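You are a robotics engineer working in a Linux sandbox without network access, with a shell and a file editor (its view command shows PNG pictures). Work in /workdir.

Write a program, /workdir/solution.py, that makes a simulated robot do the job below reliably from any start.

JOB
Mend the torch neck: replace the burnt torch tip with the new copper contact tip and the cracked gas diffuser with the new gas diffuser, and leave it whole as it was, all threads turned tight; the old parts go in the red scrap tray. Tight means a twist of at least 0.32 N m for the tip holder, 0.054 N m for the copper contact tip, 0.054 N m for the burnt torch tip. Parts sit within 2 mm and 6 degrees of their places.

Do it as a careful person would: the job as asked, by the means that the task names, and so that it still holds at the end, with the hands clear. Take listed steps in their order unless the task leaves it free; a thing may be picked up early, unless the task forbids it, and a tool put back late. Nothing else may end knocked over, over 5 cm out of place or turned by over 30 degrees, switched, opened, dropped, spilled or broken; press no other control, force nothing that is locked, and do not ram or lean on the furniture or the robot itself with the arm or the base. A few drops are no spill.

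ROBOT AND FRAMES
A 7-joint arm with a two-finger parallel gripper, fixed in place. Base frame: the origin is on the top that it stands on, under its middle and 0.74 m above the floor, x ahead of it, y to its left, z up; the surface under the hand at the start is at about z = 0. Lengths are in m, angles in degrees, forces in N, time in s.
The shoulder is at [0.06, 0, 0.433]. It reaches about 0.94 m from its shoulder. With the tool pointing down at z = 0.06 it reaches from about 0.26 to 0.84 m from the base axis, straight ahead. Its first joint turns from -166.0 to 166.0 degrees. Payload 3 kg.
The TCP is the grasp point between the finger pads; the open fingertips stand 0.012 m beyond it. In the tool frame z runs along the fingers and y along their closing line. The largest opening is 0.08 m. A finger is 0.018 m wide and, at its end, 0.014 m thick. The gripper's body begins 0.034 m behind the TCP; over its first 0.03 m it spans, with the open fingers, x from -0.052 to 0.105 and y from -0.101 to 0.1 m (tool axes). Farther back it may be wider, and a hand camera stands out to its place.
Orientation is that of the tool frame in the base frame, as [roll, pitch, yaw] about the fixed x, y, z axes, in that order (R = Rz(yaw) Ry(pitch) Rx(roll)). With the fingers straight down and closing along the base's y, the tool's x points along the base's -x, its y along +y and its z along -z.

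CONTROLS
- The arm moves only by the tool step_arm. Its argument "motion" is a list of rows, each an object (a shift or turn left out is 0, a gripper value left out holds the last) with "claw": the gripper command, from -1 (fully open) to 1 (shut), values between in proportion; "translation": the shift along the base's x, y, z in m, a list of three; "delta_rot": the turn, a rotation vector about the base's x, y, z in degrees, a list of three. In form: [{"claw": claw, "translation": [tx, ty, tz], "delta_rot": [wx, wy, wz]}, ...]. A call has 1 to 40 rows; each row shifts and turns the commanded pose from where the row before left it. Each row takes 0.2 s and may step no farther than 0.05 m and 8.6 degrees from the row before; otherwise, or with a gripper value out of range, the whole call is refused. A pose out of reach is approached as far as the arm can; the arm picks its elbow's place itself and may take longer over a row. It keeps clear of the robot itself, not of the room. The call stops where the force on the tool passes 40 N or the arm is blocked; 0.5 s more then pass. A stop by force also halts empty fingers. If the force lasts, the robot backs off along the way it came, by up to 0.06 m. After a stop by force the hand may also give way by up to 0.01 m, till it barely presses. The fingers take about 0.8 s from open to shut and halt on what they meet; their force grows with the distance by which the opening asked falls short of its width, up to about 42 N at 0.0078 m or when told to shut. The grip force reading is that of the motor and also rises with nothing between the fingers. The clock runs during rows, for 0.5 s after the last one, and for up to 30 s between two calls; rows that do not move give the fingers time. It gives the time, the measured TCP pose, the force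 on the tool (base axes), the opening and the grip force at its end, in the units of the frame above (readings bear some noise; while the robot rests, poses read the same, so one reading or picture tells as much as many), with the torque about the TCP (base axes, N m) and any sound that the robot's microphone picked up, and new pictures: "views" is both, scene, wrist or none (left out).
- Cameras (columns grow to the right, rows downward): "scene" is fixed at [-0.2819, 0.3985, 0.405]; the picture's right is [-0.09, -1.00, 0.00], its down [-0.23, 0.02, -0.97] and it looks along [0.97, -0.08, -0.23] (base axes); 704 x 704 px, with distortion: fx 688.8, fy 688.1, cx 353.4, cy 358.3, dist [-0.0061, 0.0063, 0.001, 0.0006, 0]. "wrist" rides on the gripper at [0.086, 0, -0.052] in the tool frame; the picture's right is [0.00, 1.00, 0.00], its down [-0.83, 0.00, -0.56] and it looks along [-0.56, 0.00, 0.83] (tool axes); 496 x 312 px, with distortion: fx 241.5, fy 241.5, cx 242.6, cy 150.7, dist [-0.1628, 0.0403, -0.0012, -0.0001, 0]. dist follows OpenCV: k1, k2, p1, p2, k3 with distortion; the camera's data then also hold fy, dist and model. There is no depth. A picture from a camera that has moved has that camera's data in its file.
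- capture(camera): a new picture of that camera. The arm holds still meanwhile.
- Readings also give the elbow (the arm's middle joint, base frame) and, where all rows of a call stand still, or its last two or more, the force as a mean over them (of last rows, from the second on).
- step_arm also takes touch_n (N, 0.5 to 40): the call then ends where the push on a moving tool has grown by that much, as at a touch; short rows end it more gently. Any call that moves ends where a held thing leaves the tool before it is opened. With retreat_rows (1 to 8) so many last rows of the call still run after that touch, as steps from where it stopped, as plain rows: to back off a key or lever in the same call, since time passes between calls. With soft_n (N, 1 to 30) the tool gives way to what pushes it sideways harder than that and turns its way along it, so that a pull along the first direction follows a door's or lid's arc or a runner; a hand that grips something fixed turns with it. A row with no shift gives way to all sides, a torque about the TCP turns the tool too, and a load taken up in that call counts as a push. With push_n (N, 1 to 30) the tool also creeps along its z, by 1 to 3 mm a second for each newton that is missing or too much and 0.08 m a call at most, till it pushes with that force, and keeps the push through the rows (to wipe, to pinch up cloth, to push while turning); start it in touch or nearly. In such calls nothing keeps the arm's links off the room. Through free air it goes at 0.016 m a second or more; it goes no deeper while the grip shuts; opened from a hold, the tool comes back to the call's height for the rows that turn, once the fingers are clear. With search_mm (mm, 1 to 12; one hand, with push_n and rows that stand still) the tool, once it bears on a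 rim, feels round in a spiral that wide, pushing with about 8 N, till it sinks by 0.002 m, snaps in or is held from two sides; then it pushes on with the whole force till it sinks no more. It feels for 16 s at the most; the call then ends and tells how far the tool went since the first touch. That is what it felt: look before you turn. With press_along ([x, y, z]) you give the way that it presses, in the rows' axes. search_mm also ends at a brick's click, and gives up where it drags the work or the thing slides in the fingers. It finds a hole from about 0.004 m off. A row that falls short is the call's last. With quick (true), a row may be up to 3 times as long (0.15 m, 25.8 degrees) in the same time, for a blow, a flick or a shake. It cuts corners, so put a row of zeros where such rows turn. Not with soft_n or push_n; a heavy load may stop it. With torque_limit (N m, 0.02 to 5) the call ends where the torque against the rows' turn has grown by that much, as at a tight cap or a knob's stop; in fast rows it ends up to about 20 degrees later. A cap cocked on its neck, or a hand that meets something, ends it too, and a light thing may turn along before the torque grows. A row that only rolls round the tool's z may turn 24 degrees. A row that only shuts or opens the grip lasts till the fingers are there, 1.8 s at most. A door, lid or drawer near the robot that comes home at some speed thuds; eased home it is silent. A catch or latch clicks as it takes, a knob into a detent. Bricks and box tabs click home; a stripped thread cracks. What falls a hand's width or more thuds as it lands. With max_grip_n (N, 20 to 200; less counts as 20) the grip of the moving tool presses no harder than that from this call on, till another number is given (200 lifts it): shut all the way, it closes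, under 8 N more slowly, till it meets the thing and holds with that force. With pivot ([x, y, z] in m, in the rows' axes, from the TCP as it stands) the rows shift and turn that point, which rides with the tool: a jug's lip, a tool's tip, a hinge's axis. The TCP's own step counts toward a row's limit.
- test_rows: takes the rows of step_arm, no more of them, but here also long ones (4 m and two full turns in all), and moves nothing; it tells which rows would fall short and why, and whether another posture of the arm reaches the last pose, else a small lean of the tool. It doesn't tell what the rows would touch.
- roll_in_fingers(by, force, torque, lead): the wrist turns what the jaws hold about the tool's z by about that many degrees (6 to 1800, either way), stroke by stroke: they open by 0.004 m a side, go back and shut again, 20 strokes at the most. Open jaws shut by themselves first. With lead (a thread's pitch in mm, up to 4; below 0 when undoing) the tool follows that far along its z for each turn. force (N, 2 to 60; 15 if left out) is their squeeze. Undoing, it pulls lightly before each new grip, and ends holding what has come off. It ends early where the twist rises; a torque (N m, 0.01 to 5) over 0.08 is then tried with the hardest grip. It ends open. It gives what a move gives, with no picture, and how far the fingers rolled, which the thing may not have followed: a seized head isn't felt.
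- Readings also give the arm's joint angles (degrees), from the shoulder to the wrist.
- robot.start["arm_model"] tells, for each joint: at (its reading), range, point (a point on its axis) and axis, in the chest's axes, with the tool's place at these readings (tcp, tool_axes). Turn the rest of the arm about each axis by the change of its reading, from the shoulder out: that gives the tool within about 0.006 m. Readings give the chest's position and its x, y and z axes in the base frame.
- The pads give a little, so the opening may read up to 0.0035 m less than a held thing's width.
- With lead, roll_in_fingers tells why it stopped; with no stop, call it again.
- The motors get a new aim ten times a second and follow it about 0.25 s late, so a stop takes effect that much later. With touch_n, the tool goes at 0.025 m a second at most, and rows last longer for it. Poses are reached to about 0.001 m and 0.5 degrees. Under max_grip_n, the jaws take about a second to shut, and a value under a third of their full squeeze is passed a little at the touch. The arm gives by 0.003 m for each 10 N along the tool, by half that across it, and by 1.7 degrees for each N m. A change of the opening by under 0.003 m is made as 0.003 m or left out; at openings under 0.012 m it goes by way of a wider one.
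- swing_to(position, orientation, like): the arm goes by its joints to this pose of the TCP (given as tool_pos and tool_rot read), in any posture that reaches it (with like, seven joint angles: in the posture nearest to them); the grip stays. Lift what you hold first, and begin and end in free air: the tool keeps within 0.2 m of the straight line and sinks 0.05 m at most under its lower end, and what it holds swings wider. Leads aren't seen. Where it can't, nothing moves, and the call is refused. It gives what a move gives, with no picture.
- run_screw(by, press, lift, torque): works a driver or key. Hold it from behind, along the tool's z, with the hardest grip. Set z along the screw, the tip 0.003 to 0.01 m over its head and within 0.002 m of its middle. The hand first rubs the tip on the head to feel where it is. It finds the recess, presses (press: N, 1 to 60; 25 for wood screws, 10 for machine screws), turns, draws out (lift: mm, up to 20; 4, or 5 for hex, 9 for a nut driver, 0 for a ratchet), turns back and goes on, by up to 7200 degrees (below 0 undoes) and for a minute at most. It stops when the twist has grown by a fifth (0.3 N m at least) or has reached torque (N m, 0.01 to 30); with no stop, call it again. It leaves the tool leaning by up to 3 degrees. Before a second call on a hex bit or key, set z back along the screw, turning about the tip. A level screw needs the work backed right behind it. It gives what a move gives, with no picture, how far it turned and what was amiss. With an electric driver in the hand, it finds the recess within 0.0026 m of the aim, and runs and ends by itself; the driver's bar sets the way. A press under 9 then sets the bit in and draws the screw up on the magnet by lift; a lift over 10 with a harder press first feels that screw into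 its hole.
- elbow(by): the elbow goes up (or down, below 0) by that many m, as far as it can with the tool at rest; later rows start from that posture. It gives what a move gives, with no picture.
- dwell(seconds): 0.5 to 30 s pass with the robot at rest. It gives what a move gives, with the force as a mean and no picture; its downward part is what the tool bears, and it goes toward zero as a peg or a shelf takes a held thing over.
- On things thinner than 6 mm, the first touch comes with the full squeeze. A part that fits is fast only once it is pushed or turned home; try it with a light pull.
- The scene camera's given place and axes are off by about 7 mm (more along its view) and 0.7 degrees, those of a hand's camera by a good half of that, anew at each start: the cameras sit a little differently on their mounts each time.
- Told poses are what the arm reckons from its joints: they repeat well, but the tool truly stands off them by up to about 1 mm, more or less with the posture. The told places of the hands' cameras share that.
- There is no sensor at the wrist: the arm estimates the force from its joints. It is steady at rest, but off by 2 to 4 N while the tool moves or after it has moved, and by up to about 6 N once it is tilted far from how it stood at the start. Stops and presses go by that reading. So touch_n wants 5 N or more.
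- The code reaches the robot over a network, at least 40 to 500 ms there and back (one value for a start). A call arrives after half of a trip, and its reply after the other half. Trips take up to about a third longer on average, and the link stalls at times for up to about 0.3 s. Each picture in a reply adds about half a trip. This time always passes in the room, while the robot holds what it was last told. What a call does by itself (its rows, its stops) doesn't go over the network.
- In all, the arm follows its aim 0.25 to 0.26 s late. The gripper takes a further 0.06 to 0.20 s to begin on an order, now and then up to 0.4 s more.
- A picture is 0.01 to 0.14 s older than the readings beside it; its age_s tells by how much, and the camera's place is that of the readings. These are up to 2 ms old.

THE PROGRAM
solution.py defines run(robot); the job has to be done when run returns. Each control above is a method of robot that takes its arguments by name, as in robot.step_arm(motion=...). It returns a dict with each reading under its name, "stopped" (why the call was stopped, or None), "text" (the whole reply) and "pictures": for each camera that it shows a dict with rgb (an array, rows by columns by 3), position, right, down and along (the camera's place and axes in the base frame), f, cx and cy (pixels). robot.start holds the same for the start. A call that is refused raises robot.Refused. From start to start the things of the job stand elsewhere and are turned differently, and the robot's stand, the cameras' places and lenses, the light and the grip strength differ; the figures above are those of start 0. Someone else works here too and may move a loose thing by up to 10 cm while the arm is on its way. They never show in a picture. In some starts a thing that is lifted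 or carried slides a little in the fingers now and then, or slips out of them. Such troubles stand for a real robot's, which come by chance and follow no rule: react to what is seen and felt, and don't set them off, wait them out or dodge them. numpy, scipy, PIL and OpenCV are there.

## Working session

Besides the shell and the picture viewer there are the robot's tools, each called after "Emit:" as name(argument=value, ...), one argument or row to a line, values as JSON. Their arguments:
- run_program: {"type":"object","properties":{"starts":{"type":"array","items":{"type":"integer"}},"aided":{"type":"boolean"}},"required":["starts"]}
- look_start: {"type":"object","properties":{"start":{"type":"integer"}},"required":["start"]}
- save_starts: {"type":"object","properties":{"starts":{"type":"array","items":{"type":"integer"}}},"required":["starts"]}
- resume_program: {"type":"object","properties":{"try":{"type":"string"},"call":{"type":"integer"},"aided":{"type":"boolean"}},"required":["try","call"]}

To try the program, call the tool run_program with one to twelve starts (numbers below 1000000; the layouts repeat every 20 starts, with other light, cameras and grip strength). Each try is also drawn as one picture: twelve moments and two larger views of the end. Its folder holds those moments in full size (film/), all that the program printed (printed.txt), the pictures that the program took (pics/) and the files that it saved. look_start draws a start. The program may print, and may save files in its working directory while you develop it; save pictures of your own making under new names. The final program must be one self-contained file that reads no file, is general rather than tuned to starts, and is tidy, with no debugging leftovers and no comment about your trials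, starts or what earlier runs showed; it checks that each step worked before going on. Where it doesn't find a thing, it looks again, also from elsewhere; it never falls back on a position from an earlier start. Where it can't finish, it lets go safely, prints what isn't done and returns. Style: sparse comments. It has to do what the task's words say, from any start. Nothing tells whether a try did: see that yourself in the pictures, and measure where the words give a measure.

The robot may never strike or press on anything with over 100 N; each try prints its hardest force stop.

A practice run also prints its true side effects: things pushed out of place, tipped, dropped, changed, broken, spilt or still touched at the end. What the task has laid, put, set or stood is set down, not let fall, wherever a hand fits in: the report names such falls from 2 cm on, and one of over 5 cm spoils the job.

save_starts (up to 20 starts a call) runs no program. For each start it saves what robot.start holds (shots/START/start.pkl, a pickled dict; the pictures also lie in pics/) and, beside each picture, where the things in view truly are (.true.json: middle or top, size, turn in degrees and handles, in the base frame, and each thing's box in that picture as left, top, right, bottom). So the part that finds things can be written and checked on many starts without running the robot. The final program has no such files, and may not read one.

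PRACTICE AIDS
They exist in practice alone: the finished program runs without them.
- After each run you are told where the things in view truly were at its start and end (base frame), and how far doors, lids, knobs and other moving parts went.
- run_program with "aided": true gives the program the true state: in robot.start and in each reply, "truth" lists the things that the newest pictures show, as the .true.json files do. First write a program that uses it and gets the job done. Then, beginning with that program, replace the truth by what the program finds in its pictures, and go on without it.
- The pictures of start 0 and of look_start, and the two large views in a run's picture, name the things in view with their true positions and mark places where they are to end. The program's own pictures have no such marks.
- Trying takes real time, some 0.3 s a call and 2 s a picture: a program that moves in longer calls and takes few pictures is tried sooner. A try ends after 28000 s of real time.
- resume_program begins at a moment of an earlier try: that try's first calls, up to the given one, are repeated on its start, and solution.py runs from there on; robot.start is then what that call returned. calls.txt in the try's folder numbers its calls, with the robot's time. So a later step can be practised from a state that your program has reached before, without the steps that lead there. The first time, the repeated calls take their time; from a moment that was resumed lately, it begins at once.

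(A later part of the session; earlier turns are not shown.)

```bash
cd /workdir && cat src/c_see.py src/d_hand.py src/e_find.py
```

```text
# ---------------------------------------------------------------- pictures

def undistort(pixels, lens):
    fx, fy, cx, cy, *dist = lens
    return cv2.undistortPointsIter(np.array(pixels, float).reshape(-1, 1, 2), np.array([[fx, 0, cx], [0, fy, cy], [0, 0, 1]]),
                                   np.array(dist), None, None, (3, 30, 1e-6))[:, 0] * fx


@functools.lru_cache
def pixel_rays(shape, lens):
    pixels = np.dstack(np.mgrid[:shape[0], :shape[1]][::-1])
    return undistort(pixels, lens).reshape(pixels.shape).astype(np.float32)


class View:
    """A picture with its camera; fix holds the mount's error as a turn and a shift."""

    def __init__(self, picture, fix=np.zeros(6), hand=None):
        self.scale = np.array([picture["f"], picture.get("fy", picture["f"])])
        self.middle = np.array([picture["cx"], picture["cy"]])
        self.dist = np.array(picture.get("dist", np.zeros(5)), float)
        self.lens = (*self.scale, *self.middle, *self.dist)
        self.told_axes = Rotation.from_matrix(
            np.column_stack([picture["right"], picture["down"], picture["along"]])).as_matrix()
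        self.told_place = np.array(picture["position"], float)
        self.hand = hand
        self.correct(fix)

        rgb = cv2.GaussianBlur(np.asarray(picture["rgb"], np.float32), (0, 0), 0.6) + 6
        ratios = np.log(rgb / rgb[..., 1:2])
        bench = (np.abs(ratios[..., 0] + 0.15) < 0.12) & (np.abs(ratios[..., 2] + 0.07) < 0.15) & (rgb[..., 1] > 55)
        tone = np.median(rgb[bench], 0) if bench.mean() > 0.03 else np.array([120, 132, 121])
        rgb = rgb / tone.astype(np.float32)
        self.shape = rgb.shape[:2]
        self.warm, self.blue = np.log(rgb[..., 0] / rgb[..., 1]), np.log(rgb[..., 2] / rgb[..., 1])
        self.light, self.red = rgb.mean(2), np.ascontiguousarray(rgb[..., 0])
        self.tan = cv2.GaussianBlur(self.warm - 0.5 * self.blue, (0, 0), 1.1)
        self.copper = 0.9 * rgb[..., 0] - 1.3 * rgb[..., 1] + 0.4 * rgb[..., 2]

    def correct(self, fix):
        self.axes = self.told_axes @ turn(fix[:3])
        self.place = self.told_place + self.told_axes @ fix[3:]

    def flat(self, points):
        """Where points would show without distortion, in pixels from the middle."""
        local = (points - self.place) @ self.axes
        return local[..., :2] / np.maximum(local[..., 2:], 0.005) * self.scale[0]

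    def pixels(self, points):
        x, y = np.moveaxis(self.flat(points) / self.scale[0], -1, 0)
        k1, k2, p1, p2, k3 = self.dist
        r = np.minimum(x * x + y * y, 3)
        gain = 1 + r * (k1 + r * (k2 + r * k3))
        return np.stack([x * gain + 2 * p1 * x * y + p2 * (r + 2 * x * x),
                         y * gain + 2 * p2 * x * y + p1 * (r + 2 * y * y)], -1) * self.scale + self.middle

    def straight(self, pixels):
        return undistort(pixels, self.lens)

    def on_plane(self, flat, point, normal=UP):
        rays = np.column_stack([flat / self.scale[0], np.ones(len(flat))]) @ self.axes.T
        return self.place + rays * ((point - self.place) @ normal / (rays @ normal))[:, None]

    def pixel_size(self, point):
        return norm(point - self.place) / self.scale[0]

    def sample(self, image, points, outside=np.nan):
        where = np.clip(self.pixels(points), -9, 9999).astype(np.float32)
        return cv2.remap(image.astype(np.float32), where.reshape(-1, where.shape[-2], 2), None, cv2.INTER_LINEAR,
                         borderMode=cv2.BORDER_CONSTANT, borderValue=outside).reshape(where.shape[:-1])

    def cover(self, groups, grow=0):
        """The pixels that the convex hulls of these groups of points take up."""
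        mask = np.zeros((1000, 1000), np.uint8)
        for points in groups:
            depth = (points - self.place) @ self.axes[:, 2] - 0.01
            front, back = points[depth > 0], points[depth <= 0]
            share = depth[depth > 0, None] / (depth[depth > 0, None] - depth[depth <= 0])
            cuts = front[:, None] + share[..., None] * (back - front[:, None])
            if len(front):
                flat = self.flat(np.vstack([front, cuts.reshape(-1, 3)])) + 500
                cv2.fillConvexPoly(mask, cv2.convexHull(np.round(flat).astype(np.int32)), 1)
        return widen(cv2.remap(mask, pixel_rays(self.shape, self.lens) + 500, None, cv2.INTER_NEAREST), grow)

    def fingers(self, grow=5):
        if self.hand is None:
            return np.zeros(self.shape, bool)
        place, axes, opening = self.hand
        points = finger_balls(opening)[:, :3]
        halves = [points[(side * points[:, 1] >= 0) & zone] for side in (-1, 1)
                  for zone in (points[:, 2] > -0.01, points[:, 2] < -0.005)]
        halves += [np.vstack([h, h[h[:, 2] < -0.02] - [0, 0, 0.02]]) for h in halves[1::2]]
        return self.cover([place + h @ axes.T for h in halves], grow)

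    def colour(self, name):
        warm, blue, light = self.warm, self.blue, self.light
        if name == "yellow":
            return (blue < -1.2) & (warm > 0.1) & (warm < 0.6)
        if name == "red":
            return (warm > 0.9) & (blue > -0.25)
        if name == "blue":
            return (warm < -0.15) & (blue > 0.35)
        if name == "copper":
            return ((warm > 0.38) | (self.copper > 0.3)) & (blue < -0.3 * warm) & (blue > -1.1)
        if name == "paper":
            return (warm > 0.05) & (warm < 0.26) & (blue > -0.22) & (light > 0.4)
        return (np.abs(warm) < 0.06) & (np.abs(blue) < 0.1) & (light > 0.45)


def widen(mask, by):
    return cv2.dilate(mask.astype(np.uint8), cv2.getStructuringElement(cv2.MORPH_ELLIPSE, (2 * by + 1,) * 2)) > 0


def blobs(mask, least, join=1):
    """The connected patches of a mask, largest first."""
    joined = ~widen(~widen(mask, join), join)
    count, labels, stats, _ = cv2.connectedComponentsWithStats(joined.astype(np.uint8))
    order = sorted(range(1, count), key=lambda i: -stats[i, cv2.CC_STAT_AREA])
    return [labels == i for i in order[:40] if stats[i, cv2.CC_STAT_AREA] >= least]


def outline(view, mask, contrast, hidden):
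    """The rim of a mask's largest patch, placed finer than a pixel where contrast falls by half."""
    rims, _ = cv2.findContours(mask.astype(np.uint8), cv2.RETR_EXTERNAL, cv2.CHAIN_APPROX_NONE)
    rim = max(rims, key=cv2.contourArea, default=np.zeros((0, 1, 2), int))[:, 0]
    if len(rim) < 24:
        return None
    along = np.roll(rim, 2, 0) - np.roll(rim, -2, 0)
    outward = np.column_stack([along[:, 1], -along[:, 0]]) / np.maximum(norm(along), 1)[:, None]
    steps, step = np.linspace(-1.5, 3, 26, retstep=True)
    where = (rim[:, None] + outward[:, None] * steps[:, None]).astype(np.float32)
    profiles = cv2.remap(contrast.astype(np.float32), where, None, cv2.INTER_LINEAR)
    share = (profiles - profiles[:, -1:]) / (profiles[:, :1] - profiles[:, -1:] + 1e-6)
    edge = rim + outward * (steps[0] + step * (np.clip(2 * share - 0.5, 0, 1).sum(1) - 0.5))[:, None]
    shown = ~cv2.remap(hidden.astype(np.uint8), where, None, cv2.INTER_NEAREST, borderValue=1).any(1)
    edge = edge[shown & (profiles[:, 0] > profiles[:, -1])]
    return view.straight(edge[::max(1, len(edge) // 120)]) if len(edge) >= 20 else None


def outside_by(points, shape):
    """How far picture points lie outside the convex hull of shape."""
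    hull = shape[cv2.convexHull(shape.astype(np.float32), returnPoints=False)[:, 0]]
    edges = np.roll(hull, -1, 0) - hull
    normals = np.column_stack([edges[:, 1], -edges[:, 0]]) / (norm(edges)[:, None] + 1e-9)
    return (points @ normals.T - (hull * normals).sum(1)).max(1)


def fit_outline(pieces_of, guess, spread, seen):
    """Moves a body of convex pieces till it shows the rims seen; gives its values and the misfit in pixels."""
    guess, spread = np.array(guess, float), np.array(spread, float)

    def misses(x):
        pieces = pieces_of(guess + x[:-1] * spread)
        return np.concatenate([np.min([outside_by(rim, view.flat(p)) for p in pieces], 0) - 0.5 * x[-1]
                               for view, rim in seen])

    x = np.zeros(len(guess) + 1)
    for loss in ("soft_l1", "cauchy"):
        x = least_squares(lambda x: np.concatenate([2 * misses(x), 0.5 * x]), x, loss=loss, max_nfev=20).x
    return guess + x[:-1] * spread, float(np.sqrt(np.mean(np.minimum(misses(x) ** 2, 1.5 ** 2))))


def rectangle(half_x, half_y, z=0.0, count=6):
    corners = np.array([(-1, -1), (1, -1), (1, 1), (-1, 1)]) * [half_x, half_y]
    rim = np.linspace(corners, np.roll(corners, -1, 0), 2 * count + 1)[1::2].reshape(-1, 2)
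    return np.column_stack([rim, np.full(len(rim), z)])


def match(maps, inside, outside, poses, steps, rounds=4):
    """The pose (x, y, yaw) that lays the inside points on high and the outside points on low parts of the maps."""
    points = np.vstack([inside, outside])
    weights = np.concatenate([np.full(len(inside), 1 / len(inside)), np.full(len(outside), -1 / len(outside))])

    def scores(some):
        placed = points @ np.swapaxes(turn(some[:, 2:] * UP), 1, 2) + (some * [1, 1, 0])[:, None]
        return sum(view.sample(image, placed, 0) for view, image in maps) @ weights / len(maps)

    for level in range(rounds + 1):
        if level:
            poses = np.unique((poses[:, None] + grid(*[(-1, 0, 1)] * 3) * steps / 2 ** level).reshape(-1, 3), axis=0)
        found = np.concatenate([scores(poses[i:i + 4000]) for i in range(0, len(poses), 4000)])
        poses = poses[np.argsort(-found)[:12]]
    return poses[0], found.max()


def find_ring(view, guess, inner, outer, within, normal=UP):
    """The middle of the brightest ring with a dark bore on the plane through guess, and its contrast."""
    step = max(inner / 8, within / 250)
    frame = axes_along(normal)[:, :2]
    half, size = int((within + outer) / step) + 2, int(outer / step) + 1
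    offsets = np.moveaxis(np.mgrid[-half:half + 1, -half:half + 1], 0, -1) * step
    patch = view.sample(view.red, guess + offsets @ frame.T, 0)
    radii = norm(offsets[half - size:half + size + 1, half - size:half + size + 1])
    angles = bearing(offsets[half - size:half + size + 1, half - size:half + size + 1]) % 360 // 60
    ring = (radii > inner + 0.2 * (outer - inner)) & (radii < outer - 0.2 * (outer - inner))
    mean = lambda zone: cv2.filter2D(patch, -1, zone.astype(np.float32) / zone.sum())
    rim, bore = np.min([mean(ring & (angles == k)) for k in range(6)], 0), mean(radii < 0.8 * inner)
    score = np.where(norm(offsets) < within, (rim - bore) / (rim + bore + 0.2), -1)
    best = np.unravel_index(score.argmax(), score.shape)
    return guess + frame @ offsets[best], score[best]


def trace_bore(view, centre, radius, normal=UP):
    """Picture points on the edge of a dark bore, or None where no round edge shows."""
    frame = axes_along(normal)[:, :2]
    ways = heading(np.arange(0, 360, 7.5))[:, :2]
    radii = np.linspace(0.6, 1.35, 46) * radius
    for _ in range(3):
        profiles = view.sample(view.red, centre + (ways @ frame.T)[:, None] * radii[:, None], 0)
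        slope = np.gradient(cv2.GaussianBlur(profiles, (9, 1), 1.5), axis=1)
        weights = np.maximum(slope - 0.5 * slope.max(1, keepdims=True), 0) + 1e-9
        edge = ways * (weights @ radii / weights.sum(1))[:, None]
        circle = least_squares(lambda x: (norm(edge - x[:2] * radius) / radius - x[2]) / 0.02, [0, 0, 1], loss="cauchy")
        kept = np.abs(circle.fun) * 0.02 * radius < max(0.05 * radius, 0.5 * view.pixel_size(centre))
        points = centre + edge[kept] @ frame.T
        centre = centre + frame @ circle.x[:2] * radius
    if kept.mean() < 0.7 or abs(circle.x[2] - 1) > 0.2:
        return None
    return view.flat(points)


def fit_bore(seen, guess, radius, normal=UP, rise=0.0):
    """A bore's middle and the misfit of its traced edges; rise is how unsure its place along the normal is."""
    frame = axes_along(normal)

    def misses(x):
        centre = guess + frame @ [x[0] / 1000, x[1] / 1000, x[2] * rise]
        return np.concatenate([(norm(view.on_plane(edge, centre, normal) - centre) - radius - x[3] / 1000)
                               / view.pixel_size(centre) for view, edge in seen] + [[0.3 * x[2], 0.3 * x[3]]])

    x = least_squares(misses, np.zeros(4), loss="soft_l1", f_scale=0.4).x
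    return guess + frame @ [x[0] / 1000, x[1] / 1000, x[2] * rise], np.abs(misses(x)[:-2]).mean()


def fit_mount(seen, centre, radius):
    """The hand camera's error on its mount, and the place of a level bore that it saw from many sides."""
    spread = np.array([0.4, 0.4, 0.4, 0.004, 0.004, 0.004])

    def misses(x):
        middle = centre + [x[6] / 1000, x[7] / 1000, 0]
        out = []
        for view, edge in seen:
            view.correct(x[:6] * spread)
            out.append((norm(view.on_plane(edge, middle) - middle) - radius - x[8] / 1000) / view.pixel_size(middle))
        return np.concatenate(out + [x[:6]])

    best = least_squares(misses, np.zeros(9), loss="soft_l1")
    misfit = np.abs(misses(best.x)[:-6]).mean()
    return best.x[:6] * spread, centre + [best.x[6] / 1000, best.x[7] / 1000, 0], misfit



# ---------------------------------------------------------------- parts and grasps

PLATE_TOP = 0.008
TIP_SHAPE = [[(-0.019, 0.0024), (-0.0175, 0.0035), (-0.011, 0.0035)],
             [(-0.0115, 0.0046), (-0.01, 0.0057), (0.0096, 0.0057), (0.0175, 0.003), (0.019, 0.0023)]]
DIFFUSER_SHAPE = [[(-0.0095, 0.0105), (0.0095, 0.0105)]]
NOZZLE_SHAPE = [[(-0.039, 0.0135), (0.015, 0.0135), (0.039, 0.0103)]]


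class Part:
    """A round part. Its shape is convex pieces of (height, radius), as it stands on the torch; seat is the
    height of its middle there, and hold how far above the middle it is gripped."""

    def __init__(self, name, colour, shape, seat, hold, bore=None):
        self.name, self.colour, self.shape, self.seat, self.hold, self.bore = name, colour, shape, seat, hold, bore
        self.half, self.radius = np.vstack(shape).max(0)
        self.centre, self.axis = None, UP
        self.symmetric = shape is DIFFUSER_SHAPE
        self.end_known = True

    @property
    def upright(self):
        return abs(self.axis[2]) > 0.9

    def solid(self):
        return Solid(self.centre, (self.radius, self.half), axes_along(self.axis))

    def pieces(self, centre, axis):
        ring = heading(np.arange(0, 360, 15))
        return [centre + np.vstack([radius * ring + height * UP for height, radius in piece]) @ axes_along(axis).T
                for piece in self.shape]

    def fit(self, seen, centre, axis, firm=False):
        """The centre and axis near these that match the rims seen, and the misfit; firm keeps height and slope."""
        across = axes_along(axis)[:, :2]
        spread = (0.005, 0.005, 0, 0.15 * (abs(axis[2]) < 0.9), 0) if firm else (0.01, 0.01, 0.01, 0.5, 0.3)
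        x, misfit = fit_outline(lambda x: self.pieces(x[:3], unit(axis + across @ x[3:])), [*centre, 0, 0], spread, seen)
        return x[:3], unit(axis + across @ x[3:]), misfit

    def skin(self):
        """Points all over the part."""
        rings = [np.linspace(a, b, 1 + int(np.ceil((b[0] - a[0]) / 0.005)))
                 for piece in self.shape for a, b in zip(piece, piece[1:])]
        points = [radius * heading(np.arange(0, 360, 45)) + height * UP for height, radius in np.vstack(rings)]
        return self.centre + np.vstack(points) @ axes_along(self.axis).T

    def grasp_poses(self):
        """Tool poses that close on the part, and how much each is to be avoided."""
        if self.upright:
            yaw, pitch, rise = grid(range(0, 360, 15), (0, -10, 10, -20, 20, 30), (0, 0.002, 0.004, 0.006)).T
            axes = np.array([tool_axes(*angles) for angles in zip(yaw, pitch)])
            return self.centre + np.outer(self.hold + rise, UP), axes, np.abs(pitch) / 10 + 400 * rise
        pitches, depths = (0, -10, 10, -20, 20, -30, 30, 40), (0.002, 0.005, 0.008, 0.0095)
        shifts = np.unique(max(self.half - 0.008, 0) * np.array([0, 0.3, -0.3, 0.65, -0.65, 1, -1]))
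        askew, pitch, roll, shift, depth = np.vstack([
            grid((0, 180), pitches, (0, -4, 4, -8, 8), shifts, depths),
            grid([a for a in range(0, 360, 10) if a % 180], pitches, [0], shifts[abs(shifts) < 0.008][::2], depths[2:])]).T
        axes = np.array([tool_axes(*angles) for angles in zip(bearing(self.axis) + askew, pitch, roll)])
        spots = np.column_stack([-pitch / 7000, 0 * pitch, depth])
        cost = np.abs(pitch) / 20 + np.abs(roll) / 3 + (shift / 0.006) ** 2 + (depth / 0.007) ** 4
        cost += np.interp(np.abs(wrap(2 * askew)) / 2, (0, 10, 60, 90), (0, 1, 5, 2)) + 2 * (askew == 180)
        return self.centre + np.outer(shift, self.axis) - (axes @ spots[..., None])[..., 0], axes, cost


class Grasp:
    """A tool pose at a part, and so how the part lies in the hand."""

    def __init__(self, part, place, axes, opening):
        self.part, self.place, self.axes, self.opening = part, place, axes, opening
        self.offset, self.along = (part.centre - place) @ axes, part.axis @ axes
        self.square = abs(self.along[1]) < 0.1
        self.rise = max(0.025, part.skin()[:, 2].max() + 0.026 - place[2]) * UP

    def like(self, other):
        return norm(self.place - other.place) < 0.012 and norm(turn_between(self.axes, other.axes)) < 25

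    def balls(self):
        part = self.part
        points = self.offset + (part.skin() - part.centre) @ axes_along(part.axis) @ axes_along(self.along).T
        return np.column_stack([points, np.zeros(len(points))])

    def poses(self, centre, axis, spins, lean=0.0):
        """The tool poses that bring the part to centre and along axis, then spun and leant away from the base."""
        was = self.axes @ self.along
        side = np.cross(was, axis)
        side = unit(side) if norm(side) > 1e-6 else self.axes[:, 1]
        swing = turn(side * np.degrees(np.arccos(np.clip(was @ axis, -1, 1))))
        axes = turn(lean * unit(np.cross(centre, UP))) @ turn(np.outer(spins, UP)) @ swing @ self.axes
        return centre - axes @ self.offset, axes


def grasps(arm, part, within=()):
    """The clear grasps of a part, the best first; within names the things that it encloses."""
    places, axes, cost = part.grasp_poses()
    skin = part.skin()
    local = (skin - places[:, None]) @ axes
    widths = 2 * np.maximum(np.where(np.abs(local[..., 0]) < 0.014, np.abs(local[..., 1]), 0).max(1), part.radius)
    others = arm.obstacles(ignore=(part.name, "bench", *within))
    shut = clearance(fingers_at(places, axes, 2 * part.radius), others, 0.004)
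    openings, squeeze = np.zeros(len(places)), np.full(len(places), np.inf)
    for margin in (0.007, 0.004, 0.0025):
        fingers = fingers_at(places, axes, widths + 2 * margin)
        some = np.flatnonzero((fingers[..., 2].min(1) > min(0, skin[:, 2].min()) + 0.0008) & (shut > 0.0008)
                              & (widths + 2 * margin < 0.08) & (squeeze > 0.008 / margin))
        gaps = np.min([shut[some]] + [clearance(fingers[some] + [0, 0, rise, 0], others, 0.004) for rise in (0, 0.012)], 0)
        price = np.where(gaps > 0.0008, 0.008 / margin + 500 * (0.004 - gaps), np.inf)
        better = some[price < squeeze[some]]
        openings[better], squeeze[better] = widths[better] + 2 * margin, price[price < squeeze[some]]
    some = np.flatnonzero(squeeze < np.inf)
    if not len(some):
        return []
    room, gaps = arm.ease(places[some], axes[some])
    cost = (cost[some] + squeeze[some] + 12 / np.maximum(room, 1) + 0.015 / np.maximum(gaps, 0.001)
            + np.abs(wrap(bearing(axes[some, :, 0]) - bearing(arm.axes[:, 0]))) / 200)
    clear = (room > 3) & (gaps > 0.003)
    found = [Grasp(part, places[i], axes[i], openings[i]) for i in some[clear][np.argsort(cost[clear])]]
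    return [one for one in found if fingers_pass(one.place + one.rise, one.place, one.axes, one.opening, others)]


def nudges(arm, part, random, length=0.05):
    """Strokes of the shut fingers (from, to, axes) that push a part toward open bench, the best first."""
    others = arm.obstacles(ignore=(part.name, "bench"))
    skin = part.skin()
    floor = PLATE_TOP if skin[:, 2].min() > 0.005 else 0.0
    ways = [way for way in heading(bearing(part.axis) + np.arange(0, 360, 22.5)) if all(
        clearance(np.column_stack([skin + share * length * way + 0.003 * UP, 0 * skin[:, 0]]), others) > -0.001
        for share in (0.3, 0.6, 1))]
    trial = np.array([tool_axes(yaw, pitch) for yaw, pitch in grid(range(0, 360, 30), (0, 25))])
    finger_ends = grid(np.linspace(-0.009, 0.009, 7), np.linspace(-0.014, 0.014, 9), (0, 0.004, 0.008, 0.012))

    def openness(way):
        room, gaps = arm.ease(np.tile(at_height(part.centre + length * way, 0.02), (len(trial), 1)), trial)
        return np.clip(np.minimum(room / 500, gaps), -0.06, 0.02).mean()

    def strokes(way, values):
        axes, side = from_yaw_and_lean(values[:, :3]), np.cross(UP, way)
        ends = finger_ends @ np.swapaxes(axes, 1, 2)
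        heights = floor + 0.0015 - ends[..., 2].min(1)
        above = ends[..., 2] + heights[:, None] - part.centre[2]
        lowest = np.take_along_axis(ends @ side, above.argmin(1)[:, None], 1)[:, 0]
        rear = skin[skin @ way < (skin @ way).min() + 0.012].mean(0)
        miss = np.hypot(ends @ side + (values[:, 3] - lowest)[:, None], above).min(1)
        front = np.where(above < part.radius + 0.002, ends @ way, -0.02).max(1)
        begins = (np.outer((skin @ way).min() - 0.003 - front, way) + np.outer(heights, UP)
                  + np.outer(rear @ side + values[:, 3] - lowest, side))
        margins = [0.012 - 4 * miss]
        for shift in (0.015 * UP, 0 * UP, 0.5 * length * way, length * way):
            room, gaps = arm.ease(begins + shift, axes)
            fingers = clearance(fingers_at(begins + shift, axes, 0), others)
            margins += [np.maximum(room, -99) / 1000, gaps, 3 * fingers + 0.001]
        return begins, axes, np.min(margins, 0)

    for way in sorted(ways, key=openness, reverse=True)[:8]:
        values = random.uniform((0, -45, -45, -0.012), (360, 45, 45, 0.012), (500, 4))
        for shrink in (1, 0.6, 0.35, 0.2):
            values = values[np.argsort(-strokes(way, values)[2])[:15]]
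            values = np.vstack([values, np.repeat(values, 10, 0) + shrink * random.normal(0, (15, 7, 7, 0.003), (150, 4))])
        begins, axes, margins = strokes(way, values)
        clear = (i for i in np.argsort(-margins)[:60:3] if margins[i] > 0.003 and all(
            fingers_pass(begins[i], begins[i] + move, axes[i], 0, others) for move in (0.02 * UP, length * way)))
        for i in itertools.islice(clear, 3):
            yield begins[i], begins[i] + length * way, axes[i]


# ---------------------------------------------------------------- the fixed things

def torch_guesses(view):
    """Places on the bench where the picture shows a copper nozzle over a yellow block, the likeliest first."""
    places = grid(np.arange(-0.4, 0.9, 0.007), np.arange(-0.9, 0.9, 0.007), [0])
    places = places[(norm(places) > 0.3) & (norm(places) < 0.85)]
    around = heading(np.arange(0, 360, 60))

    def share(colour, radius, heights, where):
        points = np.vstack([radius * around + z * UP for z in heights])
        image = view.colour(colour) & ~view.fingers()
        return np.concatenate([view.sample(image, where[i:i + 9000, None] + points, 0).mean(1)
                               for i in range(0, len(where), 9000)] or [[]])

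    score = share("yellow", 0.018, (0.016, 0.032), places)
    places, score = places[score > 0.2], score[score > 0.2]
    score = score * (share("copper", 0.009, (0.08, 0.1, 0.12, 0.13), places)
                     - share("copper", 0.035, (0.09, 0.13), places) - share("yellow", 0.009, (0.09, 0.11), places))
    guesses = []
    for i in np.argsort(-score):
        if score[i] > 0.15 and all(norm(places[i] - other) > 0.08 for other in guesses):
            guesses.append(places[i])
    return guesses[:3]


def signed(view, mask):
    return view, np.where(view.fingers(), 0, 2.0 * mask - 1)


def find_stand(views, torch):
    maps = [signed(view, ~view.colour("bench") | (view.light < 0.6)) for view in views]
    inside = np.vstack([rectangle(0.06 - d, 0.04 - d, 0.006) for d in (0.002, 0.005)])
    outside = np.vstack([rectangle(0.06 + d, 0.04 + d, 0.004) for d in (0.002, 0.005)])
    pose, _ = match(maps, inside, outside, grid([torch[0]], [torch[1]], range(0, 180, 4)), np.array([0, 0, 4]))
    axes = turn(pose[2] * UP)
    return [Solid(at_height(torch, 0.004), (0.06, 0.04, 0.004), axes),
            Solid(at_height(torch, 0.02), (0.028, 0.019, 0.02), axes)]


def find_box(views, colour, half, torch):
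    """A plainly coloured box of these half sizes near the torch, or None."""
    maps = [signed(view, view.colour(colour)) for view in views]
    inside = np.vstack([rectangle(half[0] - d, half[1] - d, half[2]) for d in (0.001, 0.004, 0.01)])
    outside = np.vstack([rectangle(half[0] + d, half[1] + d, half[2]) for d in (0.003, 0.006, 0.012)])
    places = torch * [1, 1, 0] + grid(*[np.arange(-0.36, 0.37, 0.012)] * 2, [0])
    coloured = sum(view.sample(image, places[None] + half[2] * UP, 0)[0] > 0 for view, image in maps) > 0
    if not coloured.any():
        return None
    poses = (places[coloured][:, None] + grid([0], [0], range(0, 180, 15))).reshape(-1, 3)
    pose, score = match(maps, inside, outside, poses, np.array([0.012, 0.012, 15]))
    return Solid(at_height(pose, half[2]), half, turn(pose[2] * UP)) if score * len(maps) > 0.9 else None


def find_leaflet(views, torch):
    """The leaning leaflet and its prop; nothing if it does not show."""
    lean = turn([-28, 0, 0])
    face = lambda d: (rectangle(0.21 + d, 0.15 + d, 0, 5)[:, [0, 2, 1]] + 0.15 * UP) @ lean.T
    maps = [signed(view, cv2.medianBlur(view.colour("paper").astype(np.uint8), 3)) for view in views]
    poses = torch * [1, 1, 0] + grid(*[np.arange(-0.52, 0.53, 0.04)] * 2, range(0, 360, 12))
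    poses = poses[((poses - torch)[:, :2] * heading(poses[:, 2] + 90)[:, :2]).sum(1) > 0]
    pose, score = match(maps, np.vstack([face(-0.005), face(-0.012), face(-0.04)]),
                        np.vstack([face(0.005), face(0.012), face(0.04)]), poses, np.array([0.04, 0.04, 12]), 5)
    axes = turn(pose[2] * UP)
    if score < 0.15:
        return []
    return [Solid(at_height(pose, 0) + axes @ lean @ [0, 0.055, 0.15], (0.215, 0.06, 0.155), axes @ lean),
            Solid(at_height(pose, 0) + axes @ [0, 0.16, 0.1], (0.215, 0.05, 0.1), axes)]
```

```bash
cd /workdir && cat src/f_eyes.py
```

```text
# ---------------------------------------------------------------- looking

CAMERA, SIGHT = np.array([0.086, 0, -0.052]), np.array([-0.56, 0, 0.83])
NOZZLE_TOP, NOZZLE_BORE = 0.14, (0.0076, 0.0103)
BENCH_FRONT, BENCH_BACK, BENCH_SIDE = 0.355, 0.425, 0.69
PLATE_MARKS = [((0, -0.0305, PLATE_TOP), (0.036, 0.0075, 0.0002))]
PLATE_MARKS += [((x, y, 0.01), (0.0075, 0.002)) for x in (-0.048, 0.048) for y in (-0.028, 0.028)]
ROUND_THE_TOP = [(0, 0, 0, 0.05, -0.11), (0, 0, 0, 0, -0.03), (270, 0, 0, 0, -0.03), (270, 0, 0, -0.05, -0.11),
                 (225, -20, 0, 0, -0.04), (180, 0, 0, 0, -0.03), (180, 0, -0.04, 0.06, -0.1),
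                 (135, 25, 0.03, 0, -0.04), (90, 0, 0, -0.06, -0.1), (90, 0, 0, 0, -0.03)]
MIMICS = {"copper": ["copper"], "brown": ["brown", "white"], "white": ["white", "brown"]}
TRAY_FLOOR = 0.004
TRAY_SIDES = [((0, 0, -0.013), (0.075, 0.055, 0.002)),
              ((0.073, 0, 0), (0.004, 0.056, 0.015)), ((-0.073, 0, 0), (0.004, 0.056, 0.015)),
              ((0, 0.053, 0), (0.076, 0.004, 0.015)), ((0, -0.053, 0), (0.076, 0.004, 0.015))]


class Eyes:
    def __init__(self, robot, arm, parts):
        self.robot, self.arm, self.parts = robot, arm, parts
        self.fix = np.zeros(6)
        self.overviews = []
        self.torch = self.tray = self.bench = None

    def look(self):
        picture = self.robot.capture(camera="wrist")["pictures"]["wrist"]
        return View(picture, self.fix, (self.arm.place, self.arm.axes, self.arm.width))

    def look_down(self, place, beyond, pitch):
        way = bearing(place - self.arm.model.points[0])
        for less in (0, 0.04, 0.08):
            if self.arm.go(at_height(place + (beyond - less) * heading(way), HIGH), tool_axes(way, pitch)):
                return [self.look()]
        return []

    def look_at(self, target, nearest, earlier=(), ignore=(), steep=False):
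        """Takes a picture of target from an open side unlike the earlier ones; None if there is none."""
        arm = self.arm
        yaw, pitch, distance = grid(range(0, 360, 20), (15, 0, 30, -15), nearest + np.array([0, 0.03, 0.07, 0.13, 0.2])).T
        axes = np.array([tool_axes(*angles) for angles in zip(yaw, pitch)])
        sights = axes @ SIGHT
        places = target - distance[:, None] * sights - axes @ CAMERA
        room, gaps = arm.ease(places, axes)
        gaps = np.minimum(gaps, clearance(fingers_at(places, axes, arm.width), arm.obstacles()))
        rays = target - np.linspace(0.03, distance, 30, axis=1)[..., None] * sights[:, None]
        open_view = clearance(np.dstack([rays, 0 * rays[..., 0]]), arm.obstacles(("bench", *ignore)), 0.025)
        cost = (20 * distance + np.abs(pitch - 10) / 60 + 150 * (0.025 - open_view) + 5 / np.maximum(room, 1)
                + np.abs(wrap(yaw - bearing(arm.axes[:, 0]))) / 150 + steep * np.abs(pitch - 30) / 8)
        for view in earlier:
            cost += 3 * np.maximum(0, 1 - norm(sights - unit(target - view.place)) / 0.5)
        some = np.flatnonzero((room > 5) & (gaps > 0.012) & (open_view > 0.003))
        return self.look() if arm.go_first([(places[i], axes[i]) for i in some[np.argsort(cost[some])][:12]]) else None

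    def find_torch(self):
        """Looks out from near the base till two pictures agree on a place, then checks that from above."""
        guesses = torch_guesses(View(self.robot.start["pictures"]["scene"]))
        first = bearing(guesses[0] if guesses else self.arm.place)
        for way in first + np.array([0, 25, -25, 50, -50, 80, -80, 110, -110]):
            if not self.arm.go(at_height(0.36 * heading(way), 0.38), tool_axes(way + 180)):
                continue
            fresh = torch_guesses(self.look())
            for place in fresh:
                agreed = any(norm(place - other) < 0.06 for other in guesses)
                for view in self.look_down(place, -0.04, 12) if agreed else []:
                    top, score = find_ring(view, at_height(place, NOZZLE_TOP), *NOZZLE_BORE, 0.05)
                    if score > 0.2:
                        return top, view
            guesses += fresh
        raise Failed("the torch was not found")

    def survey(self):
        """Finds the torch and what stands round it, and the error of the hand camera's mount."""
        arm = self.arm
        arm.solids["unseen"] = [Solid((0, 0, 0), (3, 3, 0.28))]
        if arm.place[2] < HIGH:
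            arm.move(at_height(arm.place, HIGH), step=0.03)
        top, view = self.find_torch()
        self.torch = at_height(top, 0)
        self.overviews = [view] + self.look_down(top, 0.06, 30) + self.look_down(top, 0.16, 40)
        self.map_fixed_things([])
        del arm.solids["unseen"]
        arm.solids["neck"] = [post(top, 0.02, 0, NOZZLE_TOP + 0.003)]
        self.map_fixed_things(self.calibrate())

    def map_fixed_things(self, close_views):
        solids = self.arm.solids
        rack = find_box(self.overviews, "blue", (0.053, 0.015, 0.008), self.torch)
        solids["rack"] = [rack] if rack else []
        solids["leaflet"] = find_leaflet(self.overviews, self.torch) or solids.get("leaflet", [])
        solids["stand"] = find_stand(self.overviews + close_views, self.torch)
        self.map_tray(self.overviews)
        if solids["leaflet"]:
            back = solids["leaflet"][0].centre - self.torch
        else:
            back = np.cross(self.tray.centre - self.torch, UP) if self.tray else self.torch
        axes = solids["stand"][0].axes
        axes = axes if axes[:, 1] @ back > 0 else axes @ turn(180 * UP)
        self.bench = Solid(self.torch + axes @ [0, (BENCH_BACK - BENCH_FRONT) / 2, 0],
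                           (BENCH_SIDE, (BENCH_BACK + BENCH_FRONT) / 2, 0.3), axes)
        solids["wall"] = [Solid(self.torch + axes @ [0, BENCH_BACK + 0.2, 0.6], (1.2, 0.2, 0.6), axes)]

    def floor(self, place):
        """The height of what lies under a place."""
        if self.tray and self.tray.distance(at_height(place, 0.015)) < 0:
            return TRAY_FLOOR
        return max([0.0] + [solid.high[2] for name in ("stand", "rack") for solid in self.arm.solids[name]
                            if solid.distance(at_height(place, solid.centre[2])) < 0])

    def map_tray(self, views):
        tray = find_box(views, "red", (0.075, 0.055, 0.015), self.torch)
        if tray:
            self.tray = tray
            self.arm.solids["tray"] = [Solid(tray.centre + tray.axes @ shift, half, tray.axes)
                                       for shift, half in TRAY_SIDES]
        return tray is not None

    def locate_tray(self):
        for target in self.search_places(self.tray.centre if self.tray else self.torch):
            view = self.look_at(target, 0.3, ignore=("neck", "stand", "tray"))
            if view and self.map_tray([view]) and self.shows_tray(view):
                return
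        raise Failed("the scrap tray was not found")

    def shows_tray(self, view):
        held = carried(self.arm.load, self.arm.place[None], self.arm.axes[None])[0, :, :3]
        free = ~view.fingers(12) & ~view.cover([held] if self.arm.holding else [], 6)
        expected, red = view.cover([self.tray.corners]) & free, view.colour("red") & free
        log("tray", expected.sum(), (red & expected).sum() / max(1, expected.sum()), (red & ~widen(expected, 8)).sum() / max(1, expected.sum()))
        return (red & expected).sum() > 0.7 * expected.sum() and (red & ~widen(expected, 8)).sum() < 0.08 * expected.sum()

    def search_places(self, last):
        ring = [self.torch + reach * heading(bearing(self.torch) + angle)
                for reach in (0.18, 0.32) for angle in range(0, 360, 60)]
        places = [at_height(last, 0)] + sorted([self.torch] + ring, key=lambda place: norm(place - last))
        return [place for place in places if 0.25 < norm(place) < 0.92 and self.bench.distance(place) < 0]

    def calibrate(self):
        """Looks at the nozzle's bore from all sides, which gives its place and the camera's error at once."""
        top = at_height(self.torch, NOZZLE_TOP)
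        for further in (0, 30, -30):
            seen = []
            for yaw, pitch, *offset in ROUND_THE_TOP:
                axes = tool_axes(bearing(top) + yaw + further, pitch)
                if self.arm.go(top + axes @ offset, axes):
                    view = self.look()
                    edge = trace_bore(view, find_ring(view, top, *NOZZLE_BORE, 0.02)[0], NOZZLE_BORE[0])
                    if edge is not None:
                        seen.append((view, edge))
            fix, middle, misfit = fit_mount(seen, top, NOZZLE_BORE[0]) if len(seen) > 5 else (None, None, np.inf)
            log("calibrated", len(seen), misfit)
            if misfit < 0.8:
                self.fix, self.torch = fix, at_height(middle, 0)
                views = [view for view, _ in seen]
                for view in views + self.overviews:
                    view.correct(fix)
                return views
            self.arm.untwist()
        raise Failed("the torch's place could not be measured")

    def shown(self, part, view):
        """The pixels that look like the part, those where other things hide or mimic it, and how it stands out."""
        unlike = [other.name for other in self.parts if other is part or other.colour not in MIMICS[part.colour]]
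        solids = self.arm.obstacles(("bench", "stand", "tray", "rack", *unlike))
        hidden = view.fingers() | view.cover([solid.corners for solid in solids], 2)
        hidden |= view.colour("yellow") | view.colour("blue") | widen(view.colour("red"), 2)
        if part.colour == "copper":
            return view.colour("copper") & ~hidden, hidden, view.copper / (view.light + 0.5)
        plate, block = self.arm.solids["stand"]
        hidden |= widen(view.tan > 0.55, 3) | view.cover([s.corners for s in [block] + self.arm.solids["rack"]], 3)
        on_plate = view.cover([plate.corners], 3)
        if part.colour == "brown":
            return (view.tan > np.where(on_plate, 0.19, 0.11)) & (view.light < 0.75) & ~hidden, hidden, view.tan
        marks = [Solid(place, half).corners for place, half in PLATE_MARKS]
        hidden |= view.cover([self.torch + mark @ self.bench.axes.T for mark in marks], 2)
        hidden |= widen(view.colour("copper"), 4)
        plain = np.median(view.light[on_plate & ~hidden]) if (on_plate & ~hidden).any() else 1
        contrast = np.where(on_plate, 0.12 * (view.light / plain - 1), cv2.GaussianBlur(view.warm, (0, 0), 1.0))
        white = (contrast > 0.065) & (view.warm > 0.04) & (view.warm < 0.28) & (view.blue > -0.25) & (view.light > 0.25)
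        return white & ~hidden, hidden, contrast

    def spot(self, part, views):
        """Places where the pictures show something of the part's colour and size, the likeliest first."""
        found = []
        for view in views:
            mask, hidden, _ = self.shown(part, view)
            ground = (np.abs(view.tan) < 0.07) & (view.light > 0.2) | view.cover([self.arm.solids["stand"][0].corners])
            for blob in blobs(mask, 12):
                pixels = np.argwhere(blob)[:, ::-1]
                place = view.on_plane(view.straight(pixels.mean(0)), 0.5 * (part.half + part.radius) * UP)[0]
                size = len(pixels) * view.pixel_size(place) ** 2 / (4 * part.half * part.radius)
                narrow, wide = np.sqrt(np.abs(np.linalg.eigvalsh(np.cov(pixels.T)))) * view.pixel_size(place)
                if part.colour == "white" and (narrow < 0.35 * part.radius
                                               or np.percentile(view.tan[widen(blob, 2)], 90) > 0.24):
                    continue
                around = widen(blob, 7) & ~widen(blob, 3) & ~hidden
                if (0.15 < size < 2.3 and wide < 0.9 * np.hypot(part.half, part.radius) and 0.2 < norm(place) < 0.95
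                        and self.bench.distance(place) < 0 and ground[around].sum() > 0.55 * around.sum() > 0):
                    found.append((place, min(size, 0.7)))
        votes = [sum(weight for other, weight in found if norm(other - place) < 0.03) + own for place, own in found]
        places = []
        for i in np.argsort(votes)[::-1]:
            if all(norm(found[i][0] - other) > 0.03 for other in places):
                places.append(found[i][0])
        return places

    def in_tray(self, part):
        """Whether something as dark and as thick as this old part shows in the tray; if so, notes it there."""
        through = ("tray", *[other.name for other in self.parts])
        views = []
        for _ in range(2):
            view = self.tray and self.look_at(self.tray.centre, 0.17, views, through, steep=True)
            if not (view and self.shows_tray(view)):
                self.locate_tray()
                view = self.look_at(self.tray.centre, 0.17, views, through, steep=True)
            if view is None:
                break
            views.append(view)
            inside = view.cover([self.arm.solids["tray"][0].corners]) & ~view.fingers()
            dark = (inside & (view.warm < 0.7) & (view.warm > 0.1) & (view.light < 0.8)).astype(np.uint8)
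            cv2.fillPoly(dark, cv2.findContours(dark, cv2.RETR_EXTERNAL, cv2.CHAIN_APPROX_SIMPLE)[0], 1)
            _, depth, _, pixel = cv2.minMaxLoc(cv2.distanceTransform(dark, cv2.DIST_L2, 5))
            place = view.on_plane(view.straight(pixel), (TRAY_FLOOR + part.radius) * UP)[0]
            log("in tray", part.name, place, depth * view.pixel_size(place) / part.radius)
            if depth * view.pixel_size(place) > part.radius - 0.0027:
                if part.name not in self.arm.solids or norm((part.centre - place)[:2]) > 0.02:
                    part.centre = place
                    self.arm.solids[part.name] = [post(place, part.half, 0, 0.025)]
                return True
        return False

    def rims(self, part, views, centre):
        seen = []
        for view in views:
            mask, hidden, contrast = self.shown(part, view)
            reach = np.hypot(part.half, part.radius) + 0.008
            near = view.cover([post(centre, reach, max(0, centre[2] - reach), centre[2] + reach).corners])
            seen.append((view, outline(view, mask & near, contrast, hidden | ~near)))
        return [(view, rim) for view, rim in seen if rim is not None]

    def bores(self, part, views, top, within):
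        """The middle of an upright part's bore near top, or None."""
        seen = []
        for view in views:
            centre, score = find_ring(view, top, *part.bore, within)
            edge = trace_bore(view, centre, part.bore[0]) if score > 0.2 else None
            if edge is not None:
                seen.append((view, edge))
                guess = centre
        if len(seen) < min(2, len(views)):
            return None
        centre, misfit = fit_bore(seen, guess, part.bore[0], rise=0.004 if len(seen) > 1 else 0)
        return centre if misfit < 0.7 else None

    def fit(self, part, views, guess):
        """Sets the part's pose from close pictures, if they agree on one."""
        top = at_height(guess, self.floor(guess) + 2 * part.half)
        top = self.bores(part, views, top, 0.012 + part.half / 2) if part.bore else None
        if top is not None and top[2] > 2 * part.half - 0.004:
            part.centre, part.axis, part.end_known = at_height(top, max(top[2] - part.half, part.half)), UP, True
            return True
        seen = self.rims(part, views, guess)
        if len(seen) < 2:
            return False
        spread = seen[0][0].on_plane(seen[0][1], guess)
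        longest = np.linalg.svd(spread - spread.mean(0), full_matrices=False)[2][0]
        starts = [(guess, turn(angle * UP) @ longest) for angle in ((0, 45, 90, 135) if part.symmetric else (0, 90))]
        starts.append((at_height(guess, part.half), UP))
        centre, axis, misfit = min((part.fit(seen, *start) for start in starts), key=lambda fit: fit[2])
        if not part.symmetric:
            evidence = sum(np.log(part.fit([one], centre, -axis, True)[2] / part.fit([one], centre, axis, True)[2])
                           for one in seen)
            centre, axis, misfit = part.fit(seen, centre, axis if evidence > 0 else -axis)
            part.end_known = abs(evidence) > 0.6

        upright = abs(axis[2]) > 0.7
        plane = UP if upright else 1 - UP
        height = self.floor(centre) + (part.half if upright else part.radius)
        resting = part.fit(seen, at_height(centre, height), unit(axis * plane), True)
        log("fit", centre, axis, misfit, "resting", *resting)
        if resting[2] < misfit + 0.12 or (abs(centre[2] - height) < 0.002 and norm(axis - resting[1]) < 0.1):
            centre, axis = resting[:2]
        bottom = np.vstack(part.pieces(centre, axis))[:, 2].min()
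        if misfit > (0.9 if part.colour == "copper" else 1.25) or not -0.004 < bottom < 0.045:
            return False
        part.centre, part.axis = centre, UP if part.symmetric and axis[2] < -0.99 else axis
        return True

    def measure(self, part, guess):
        """Goes round the part for close pictures, following it if it rolls; False if it is not there."""
        tried, views, misses = [], [], 0
        while misses < (3 if views else 2) and len(tried) < 9:
            self.arm.solids[part.name] = [post(guess, part.half + 0.005, 0, 2 * part.half if part.bore else 0.02)]
            view = self.look_at(guess, 0.105 + part.half, tried[-4:], (part.name,))
            if view is None:
                break
            tried.append(view)
            place = min(self.spot(part, [view]), key=lambda place: norm(place - guess), default=None)
            if place is None or norm(place - guess) > 0.16:
                misses += 1
                continue
            if norm((place - guess)[:2]) > 0.012 + part.half / 2:
                views = []
            views.append(view)
            guess = place if len(views) == 1 else (guess + place) / 2
            if len(views) >= 3 and self.fit(part, views[-3:], guess):
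                self.arm.solids[part.name] = [part.solid()]
                return True
        del self.arm.solids[part.name]
        return False

    def locate(self, part):
        """Measures a loose part where it was last seen, or else searches the bench for it."""
        if self.arm.width < 0.06:
            self.arm.spread(0.07)
        if part.name in self.arm.solids and self.measure(part, part.centre):
            return
        for target in self.search_places(self.torch if part.centre is None else part.centre):
            view = self.look_at(target, 0.3, ignore=("neck", "stand"))
            for guess in self.spot(part, [view] if view else [])[:2]:
                if self.measure(part, guess):
                    return
        raise Failed(f"the {part.name} was not found")

    def still_there(self, part):
        """Looks from where the hand is; how far the part lies from where it was measured (endless if unseen)."""
        view, unseen = self.look(), np.full(3, np.inf)
        if part.upright and part.bore:
            top = self.bores(part, [view], part.centre + part.half * UP, 0.01)
            return unseen if top is None else at_height(top - part.centre, 0)
        seen = self.rims(part, [view], part.centre)
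        if not seen:
            return unseen
        centre, axis, misfit = part.fit(seen, part.centre, part.axis, True)
        return at_height(centre - part.centre, 0) if misfit < 1.3 and norm(axis - part.axis) < 0.2 else unseen

    def top_end_error(self, part, centre):
        """How far across the line of sight the held part's top end shows from where it would, upright at centre."""
        view = self.look()
        expected = view.cover(part.pieces(centre, UP))
        near, tint = widen(expected, 30), view.warm - view.blue
        coppery = (tint > np.median(tint[near & ~widen(expected, 15)]) + 0.25) & (view.blue > -1.6 * view.warm)
        patches = blobs(near & coppery, 100, 2)
        patch = max(patches, key=lambda patch: (patch & expected).sum(), default=None)
        if patch is None:
            return np.inf
        upward = unit(view.pixels(centre + 0.01 * UP) - view.pixels(centre))[::-1]
        ends = [(np.argwhere(mask) @ upward).max() for mask in (patch, expected)]
        log("top end", (ends[0] - ends[1]) * view.pixel_size(centre + part.half * UP))
        return abs(ends[0] - ends[1]) * view.pixel_size(centre + part.half * UP)

    def free_spots(self, part):
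        """Places on bare bench with room for the hand, the handiest first."""
        places = self.torch + grid(*[np.arange(-0.3, 0.31, 0.02)] * 2, [0])
        places = places[(norm(places) > 0.36) & (norm(places) < 0.74) & (self.bench.distance(places) < -0.13)]
        disc = np.vstack([reach * heading(np.arange(0, 360, 15)) for reach in np.arange(0.005, 0.06, 0.01)])
        maps = [cv2.medianBlur((view.colour("bench") & ~view.fingers()).astype(np.uint8), 5) for view in self.overviews]
        bare = np.max([view.sample(image, places[:, None] + disc, 0).mean(1)
                       for view, image in zip(self.overviews, maps)], 0) > 0.99
        balls = np.stack([np.column_stack([places + height * UP, 0 * places[:, 0]]) for height in (0.02, 0.1)], 1)
        gaps = clearance(balls, self.arm.obstacles(("bench", part.name)), 0.13)
        outward = (places - self.torch) @ unit(self.torch)
        cost = 3 * (0.13 - gaps) + 0.5 * norm(places - self.torch) + 0.3 * np.abs(norm(places) - 0.52)
        cost += np.maximum(0, 0.13 - np.abs(outward)) if part.half > 0.03 else 0
        some = np.flatnonzero(bare & (gaps > 0.04))
        return places[some[np.argsort(cost[some])]]
```

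```bash
cd /workdir && ls runs/030_start103 | head -20; cat runs/030_start103/printed.txt | head -40; grep -n -E '^\.44[0-9]|^\.45[0-2]|AGAIN' runs/030_start103/log.txt | cut -c1-260; cat src/dbg.py | head -70
```

```text
calls.txt
film
film.png
log.txt
look001.pkl
look002.pkl
look003.pkl
look004.pkl
look005.pkl
look006.pkl
look007.pkl
look008.pkl
look009.pkl
look010.pkl
look011.pkl
look012.pkl
look013.pkl
look014.pkl
look015.pkl
look016.pkl
The nozzle slipped from the fingers.
The burnt tip slipped from the fingers.
Going on, though the burnt tip lies where the hand cannot get at it.
The cracked diffuser slipped from the fingers.
Going on, though the cracked diffuser was not found.
The new diffuser slipped from the fingers.
The new tip slipped from the fingers.
The nozzle slipped from the fingers.
Trying again: the arm was held up on its way (stopped in row 4: the force on the tool passed its limit at 40 N (the readings are from after the stop); the commanded pose is now the measured one).
Not done: put the burnt tip in the scrap tray; put the cracked diffuser in the scrap tray.
650:AGAIN the arm was held up on its way (stopped in row 4: the force on the tool passed its limit at 40 N (the readings are from after the stop); the commanded pose is now the measured one)


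import pickle, time, builtins, sys
_log=open('log.txt','w',buffering=1)
def log(*a):
    with np.printoptions(precision=4,suppress=True): builtins.print(*[round(x,4) if isinstance(x,float) else x for x in a],file=_log)
_SHORT={'copper contact tip':'TIP','new gas diffuser':'DIF','copper torch nozzle':'NOZ','burnt torch tip':'otip','cracked gas diffuser':'odif'}
_PART={'new tip':'copper contact tip','new diffuser':'new gas diffuser','nozzle':'copper torch nozzle','burnt tip':'burnt torch tip','cracked diffuser':'cracked gas diffuser'}
_last={}; _job=[None]; _calls=[0]
def tr(r):
    j=_job[0]
    for t in r.get('truth',[]):
        s='%s yaw %s tilt %s'%(t.get('centre'),t.get('yaw'),t.get('tilt'))
        if _last.get(t['name'])!=s and 'centre' in t:
            _last[t['name']]=s
            if j and j.arm.holding and j.grasp and _PART.get(j.grasp.part.name)==t['name'] and 'tool_rot' in r:
                R=Rotation.from_euler('xyz',r['tool_rot'],degrees=True).as_matrix()
                s+=' inhand err %s'%np.round(1000*((np.array(t['centre'])-r['tool_pos'])@R-j.grasp.offset),1)
            log('     TRUE',_SHORT.get(t['name'],t['name']),s)
_read=Arm.read
def read(self,r,trust):
    skip=("joints allow a turn about the tool's z of",'mean force','t','tool_pos','tool_rot','wrist_force','torque','width','grip_force','joint angles','elbow','chest position','chest axes','stops so far')
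    extra=[l.replace('the force on the tool changed by as much as was asked','TOUCH').split('; the commanded pose')[0][:260] for l in r['text'].split('\n') if l.split(':')[0] not in skip]
    f=sys._getframe(1); names=[]
    while f and len(names)<7 and f.f_code.co_name!='persist': names.append(f.f_code.co_name); f=f.f_back
    log('  .%d'%_calls[0],'>'.join(n for n in names[::-1] if n not in('send','line','<genexpr>','new','stay'))[-26:],'t',r['t'],r['tool_pos'],[round(a) for a in r['tool_rot']],'F',r['wrist_force'],'w',r['width'],*extra)
    tr(r)
    return _read(self,r,trust)
Arm.read=read
_n=[0]
def look(self):
    r=self.robot.capture(camera="wrist"); tr(r); _n[0]+=1; log('  look',_n[0],[round(q) for q in self.arm.joints])
    g=_job[0].grasp if self.arm.holding else None
    pickle.dump((r['pictures']['wrist'],self.fix,(self.arm.place,self.arm.axes,self.arm.width),r.get('truth'),self.eyes_state(),g and (g.part.name,g.offset,g.along)),open('look%03d.pkl'%_n[0],'wb'))
    return View(r["pictures"]["wrist"], self.fix, (self.arm.place, self.arm.axes, self.arm.width))
Eyes.look=look
Eyes.eyes_state=lambda self:(self.torch,{k:[(s.centre,s.half,s.axes) for s in g] for k,g in self.arm.solids.items()})
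def _wrap(cls,name,show):
    old=getattr(cls,name)
    def new(self,*a,**k):
        t0=time.time(); r=old(self,*a,**k)
        with np.printoptions(precision=4,suppress=True): log(' >',name,show(self,a,r),'%.1fs'%(time.time()-t0))
        return r
    setattr(cls,name,new)
_wrap(Eyes,'measure',lambda s,a,r:'%s %s %s %s end %s'%(a[0].name,r,a[0].centre,a[0].axis,a[0].end_known))
_wrap(Eyes,'still_there',lambda s,a,r:str(r))
_wrap(Eyes,'survey',lambda s,a,r:'%s %s'%(s.torch,s.fix))
_wrap(Job,'hover',lambda s,a,r:r and '%s off %s along %s open %.3f'%(r.part.name,r.offset,r.along,r.opening))
class _Robot:
    def __init__(s,r): s._r=r
    def __getattr__(s,k):
        v=getattr(s._r,k)
        if k in('start','Refused'): return v
        def call(*a,**kw):
            _calls[0]+=1
            return v(*a,**kw)
        return call
_init=Job.__init__
def _jinit(self,robot): _init(self,_Robot(robot)); _job[0]=self
Job.__init__=_jinit
```

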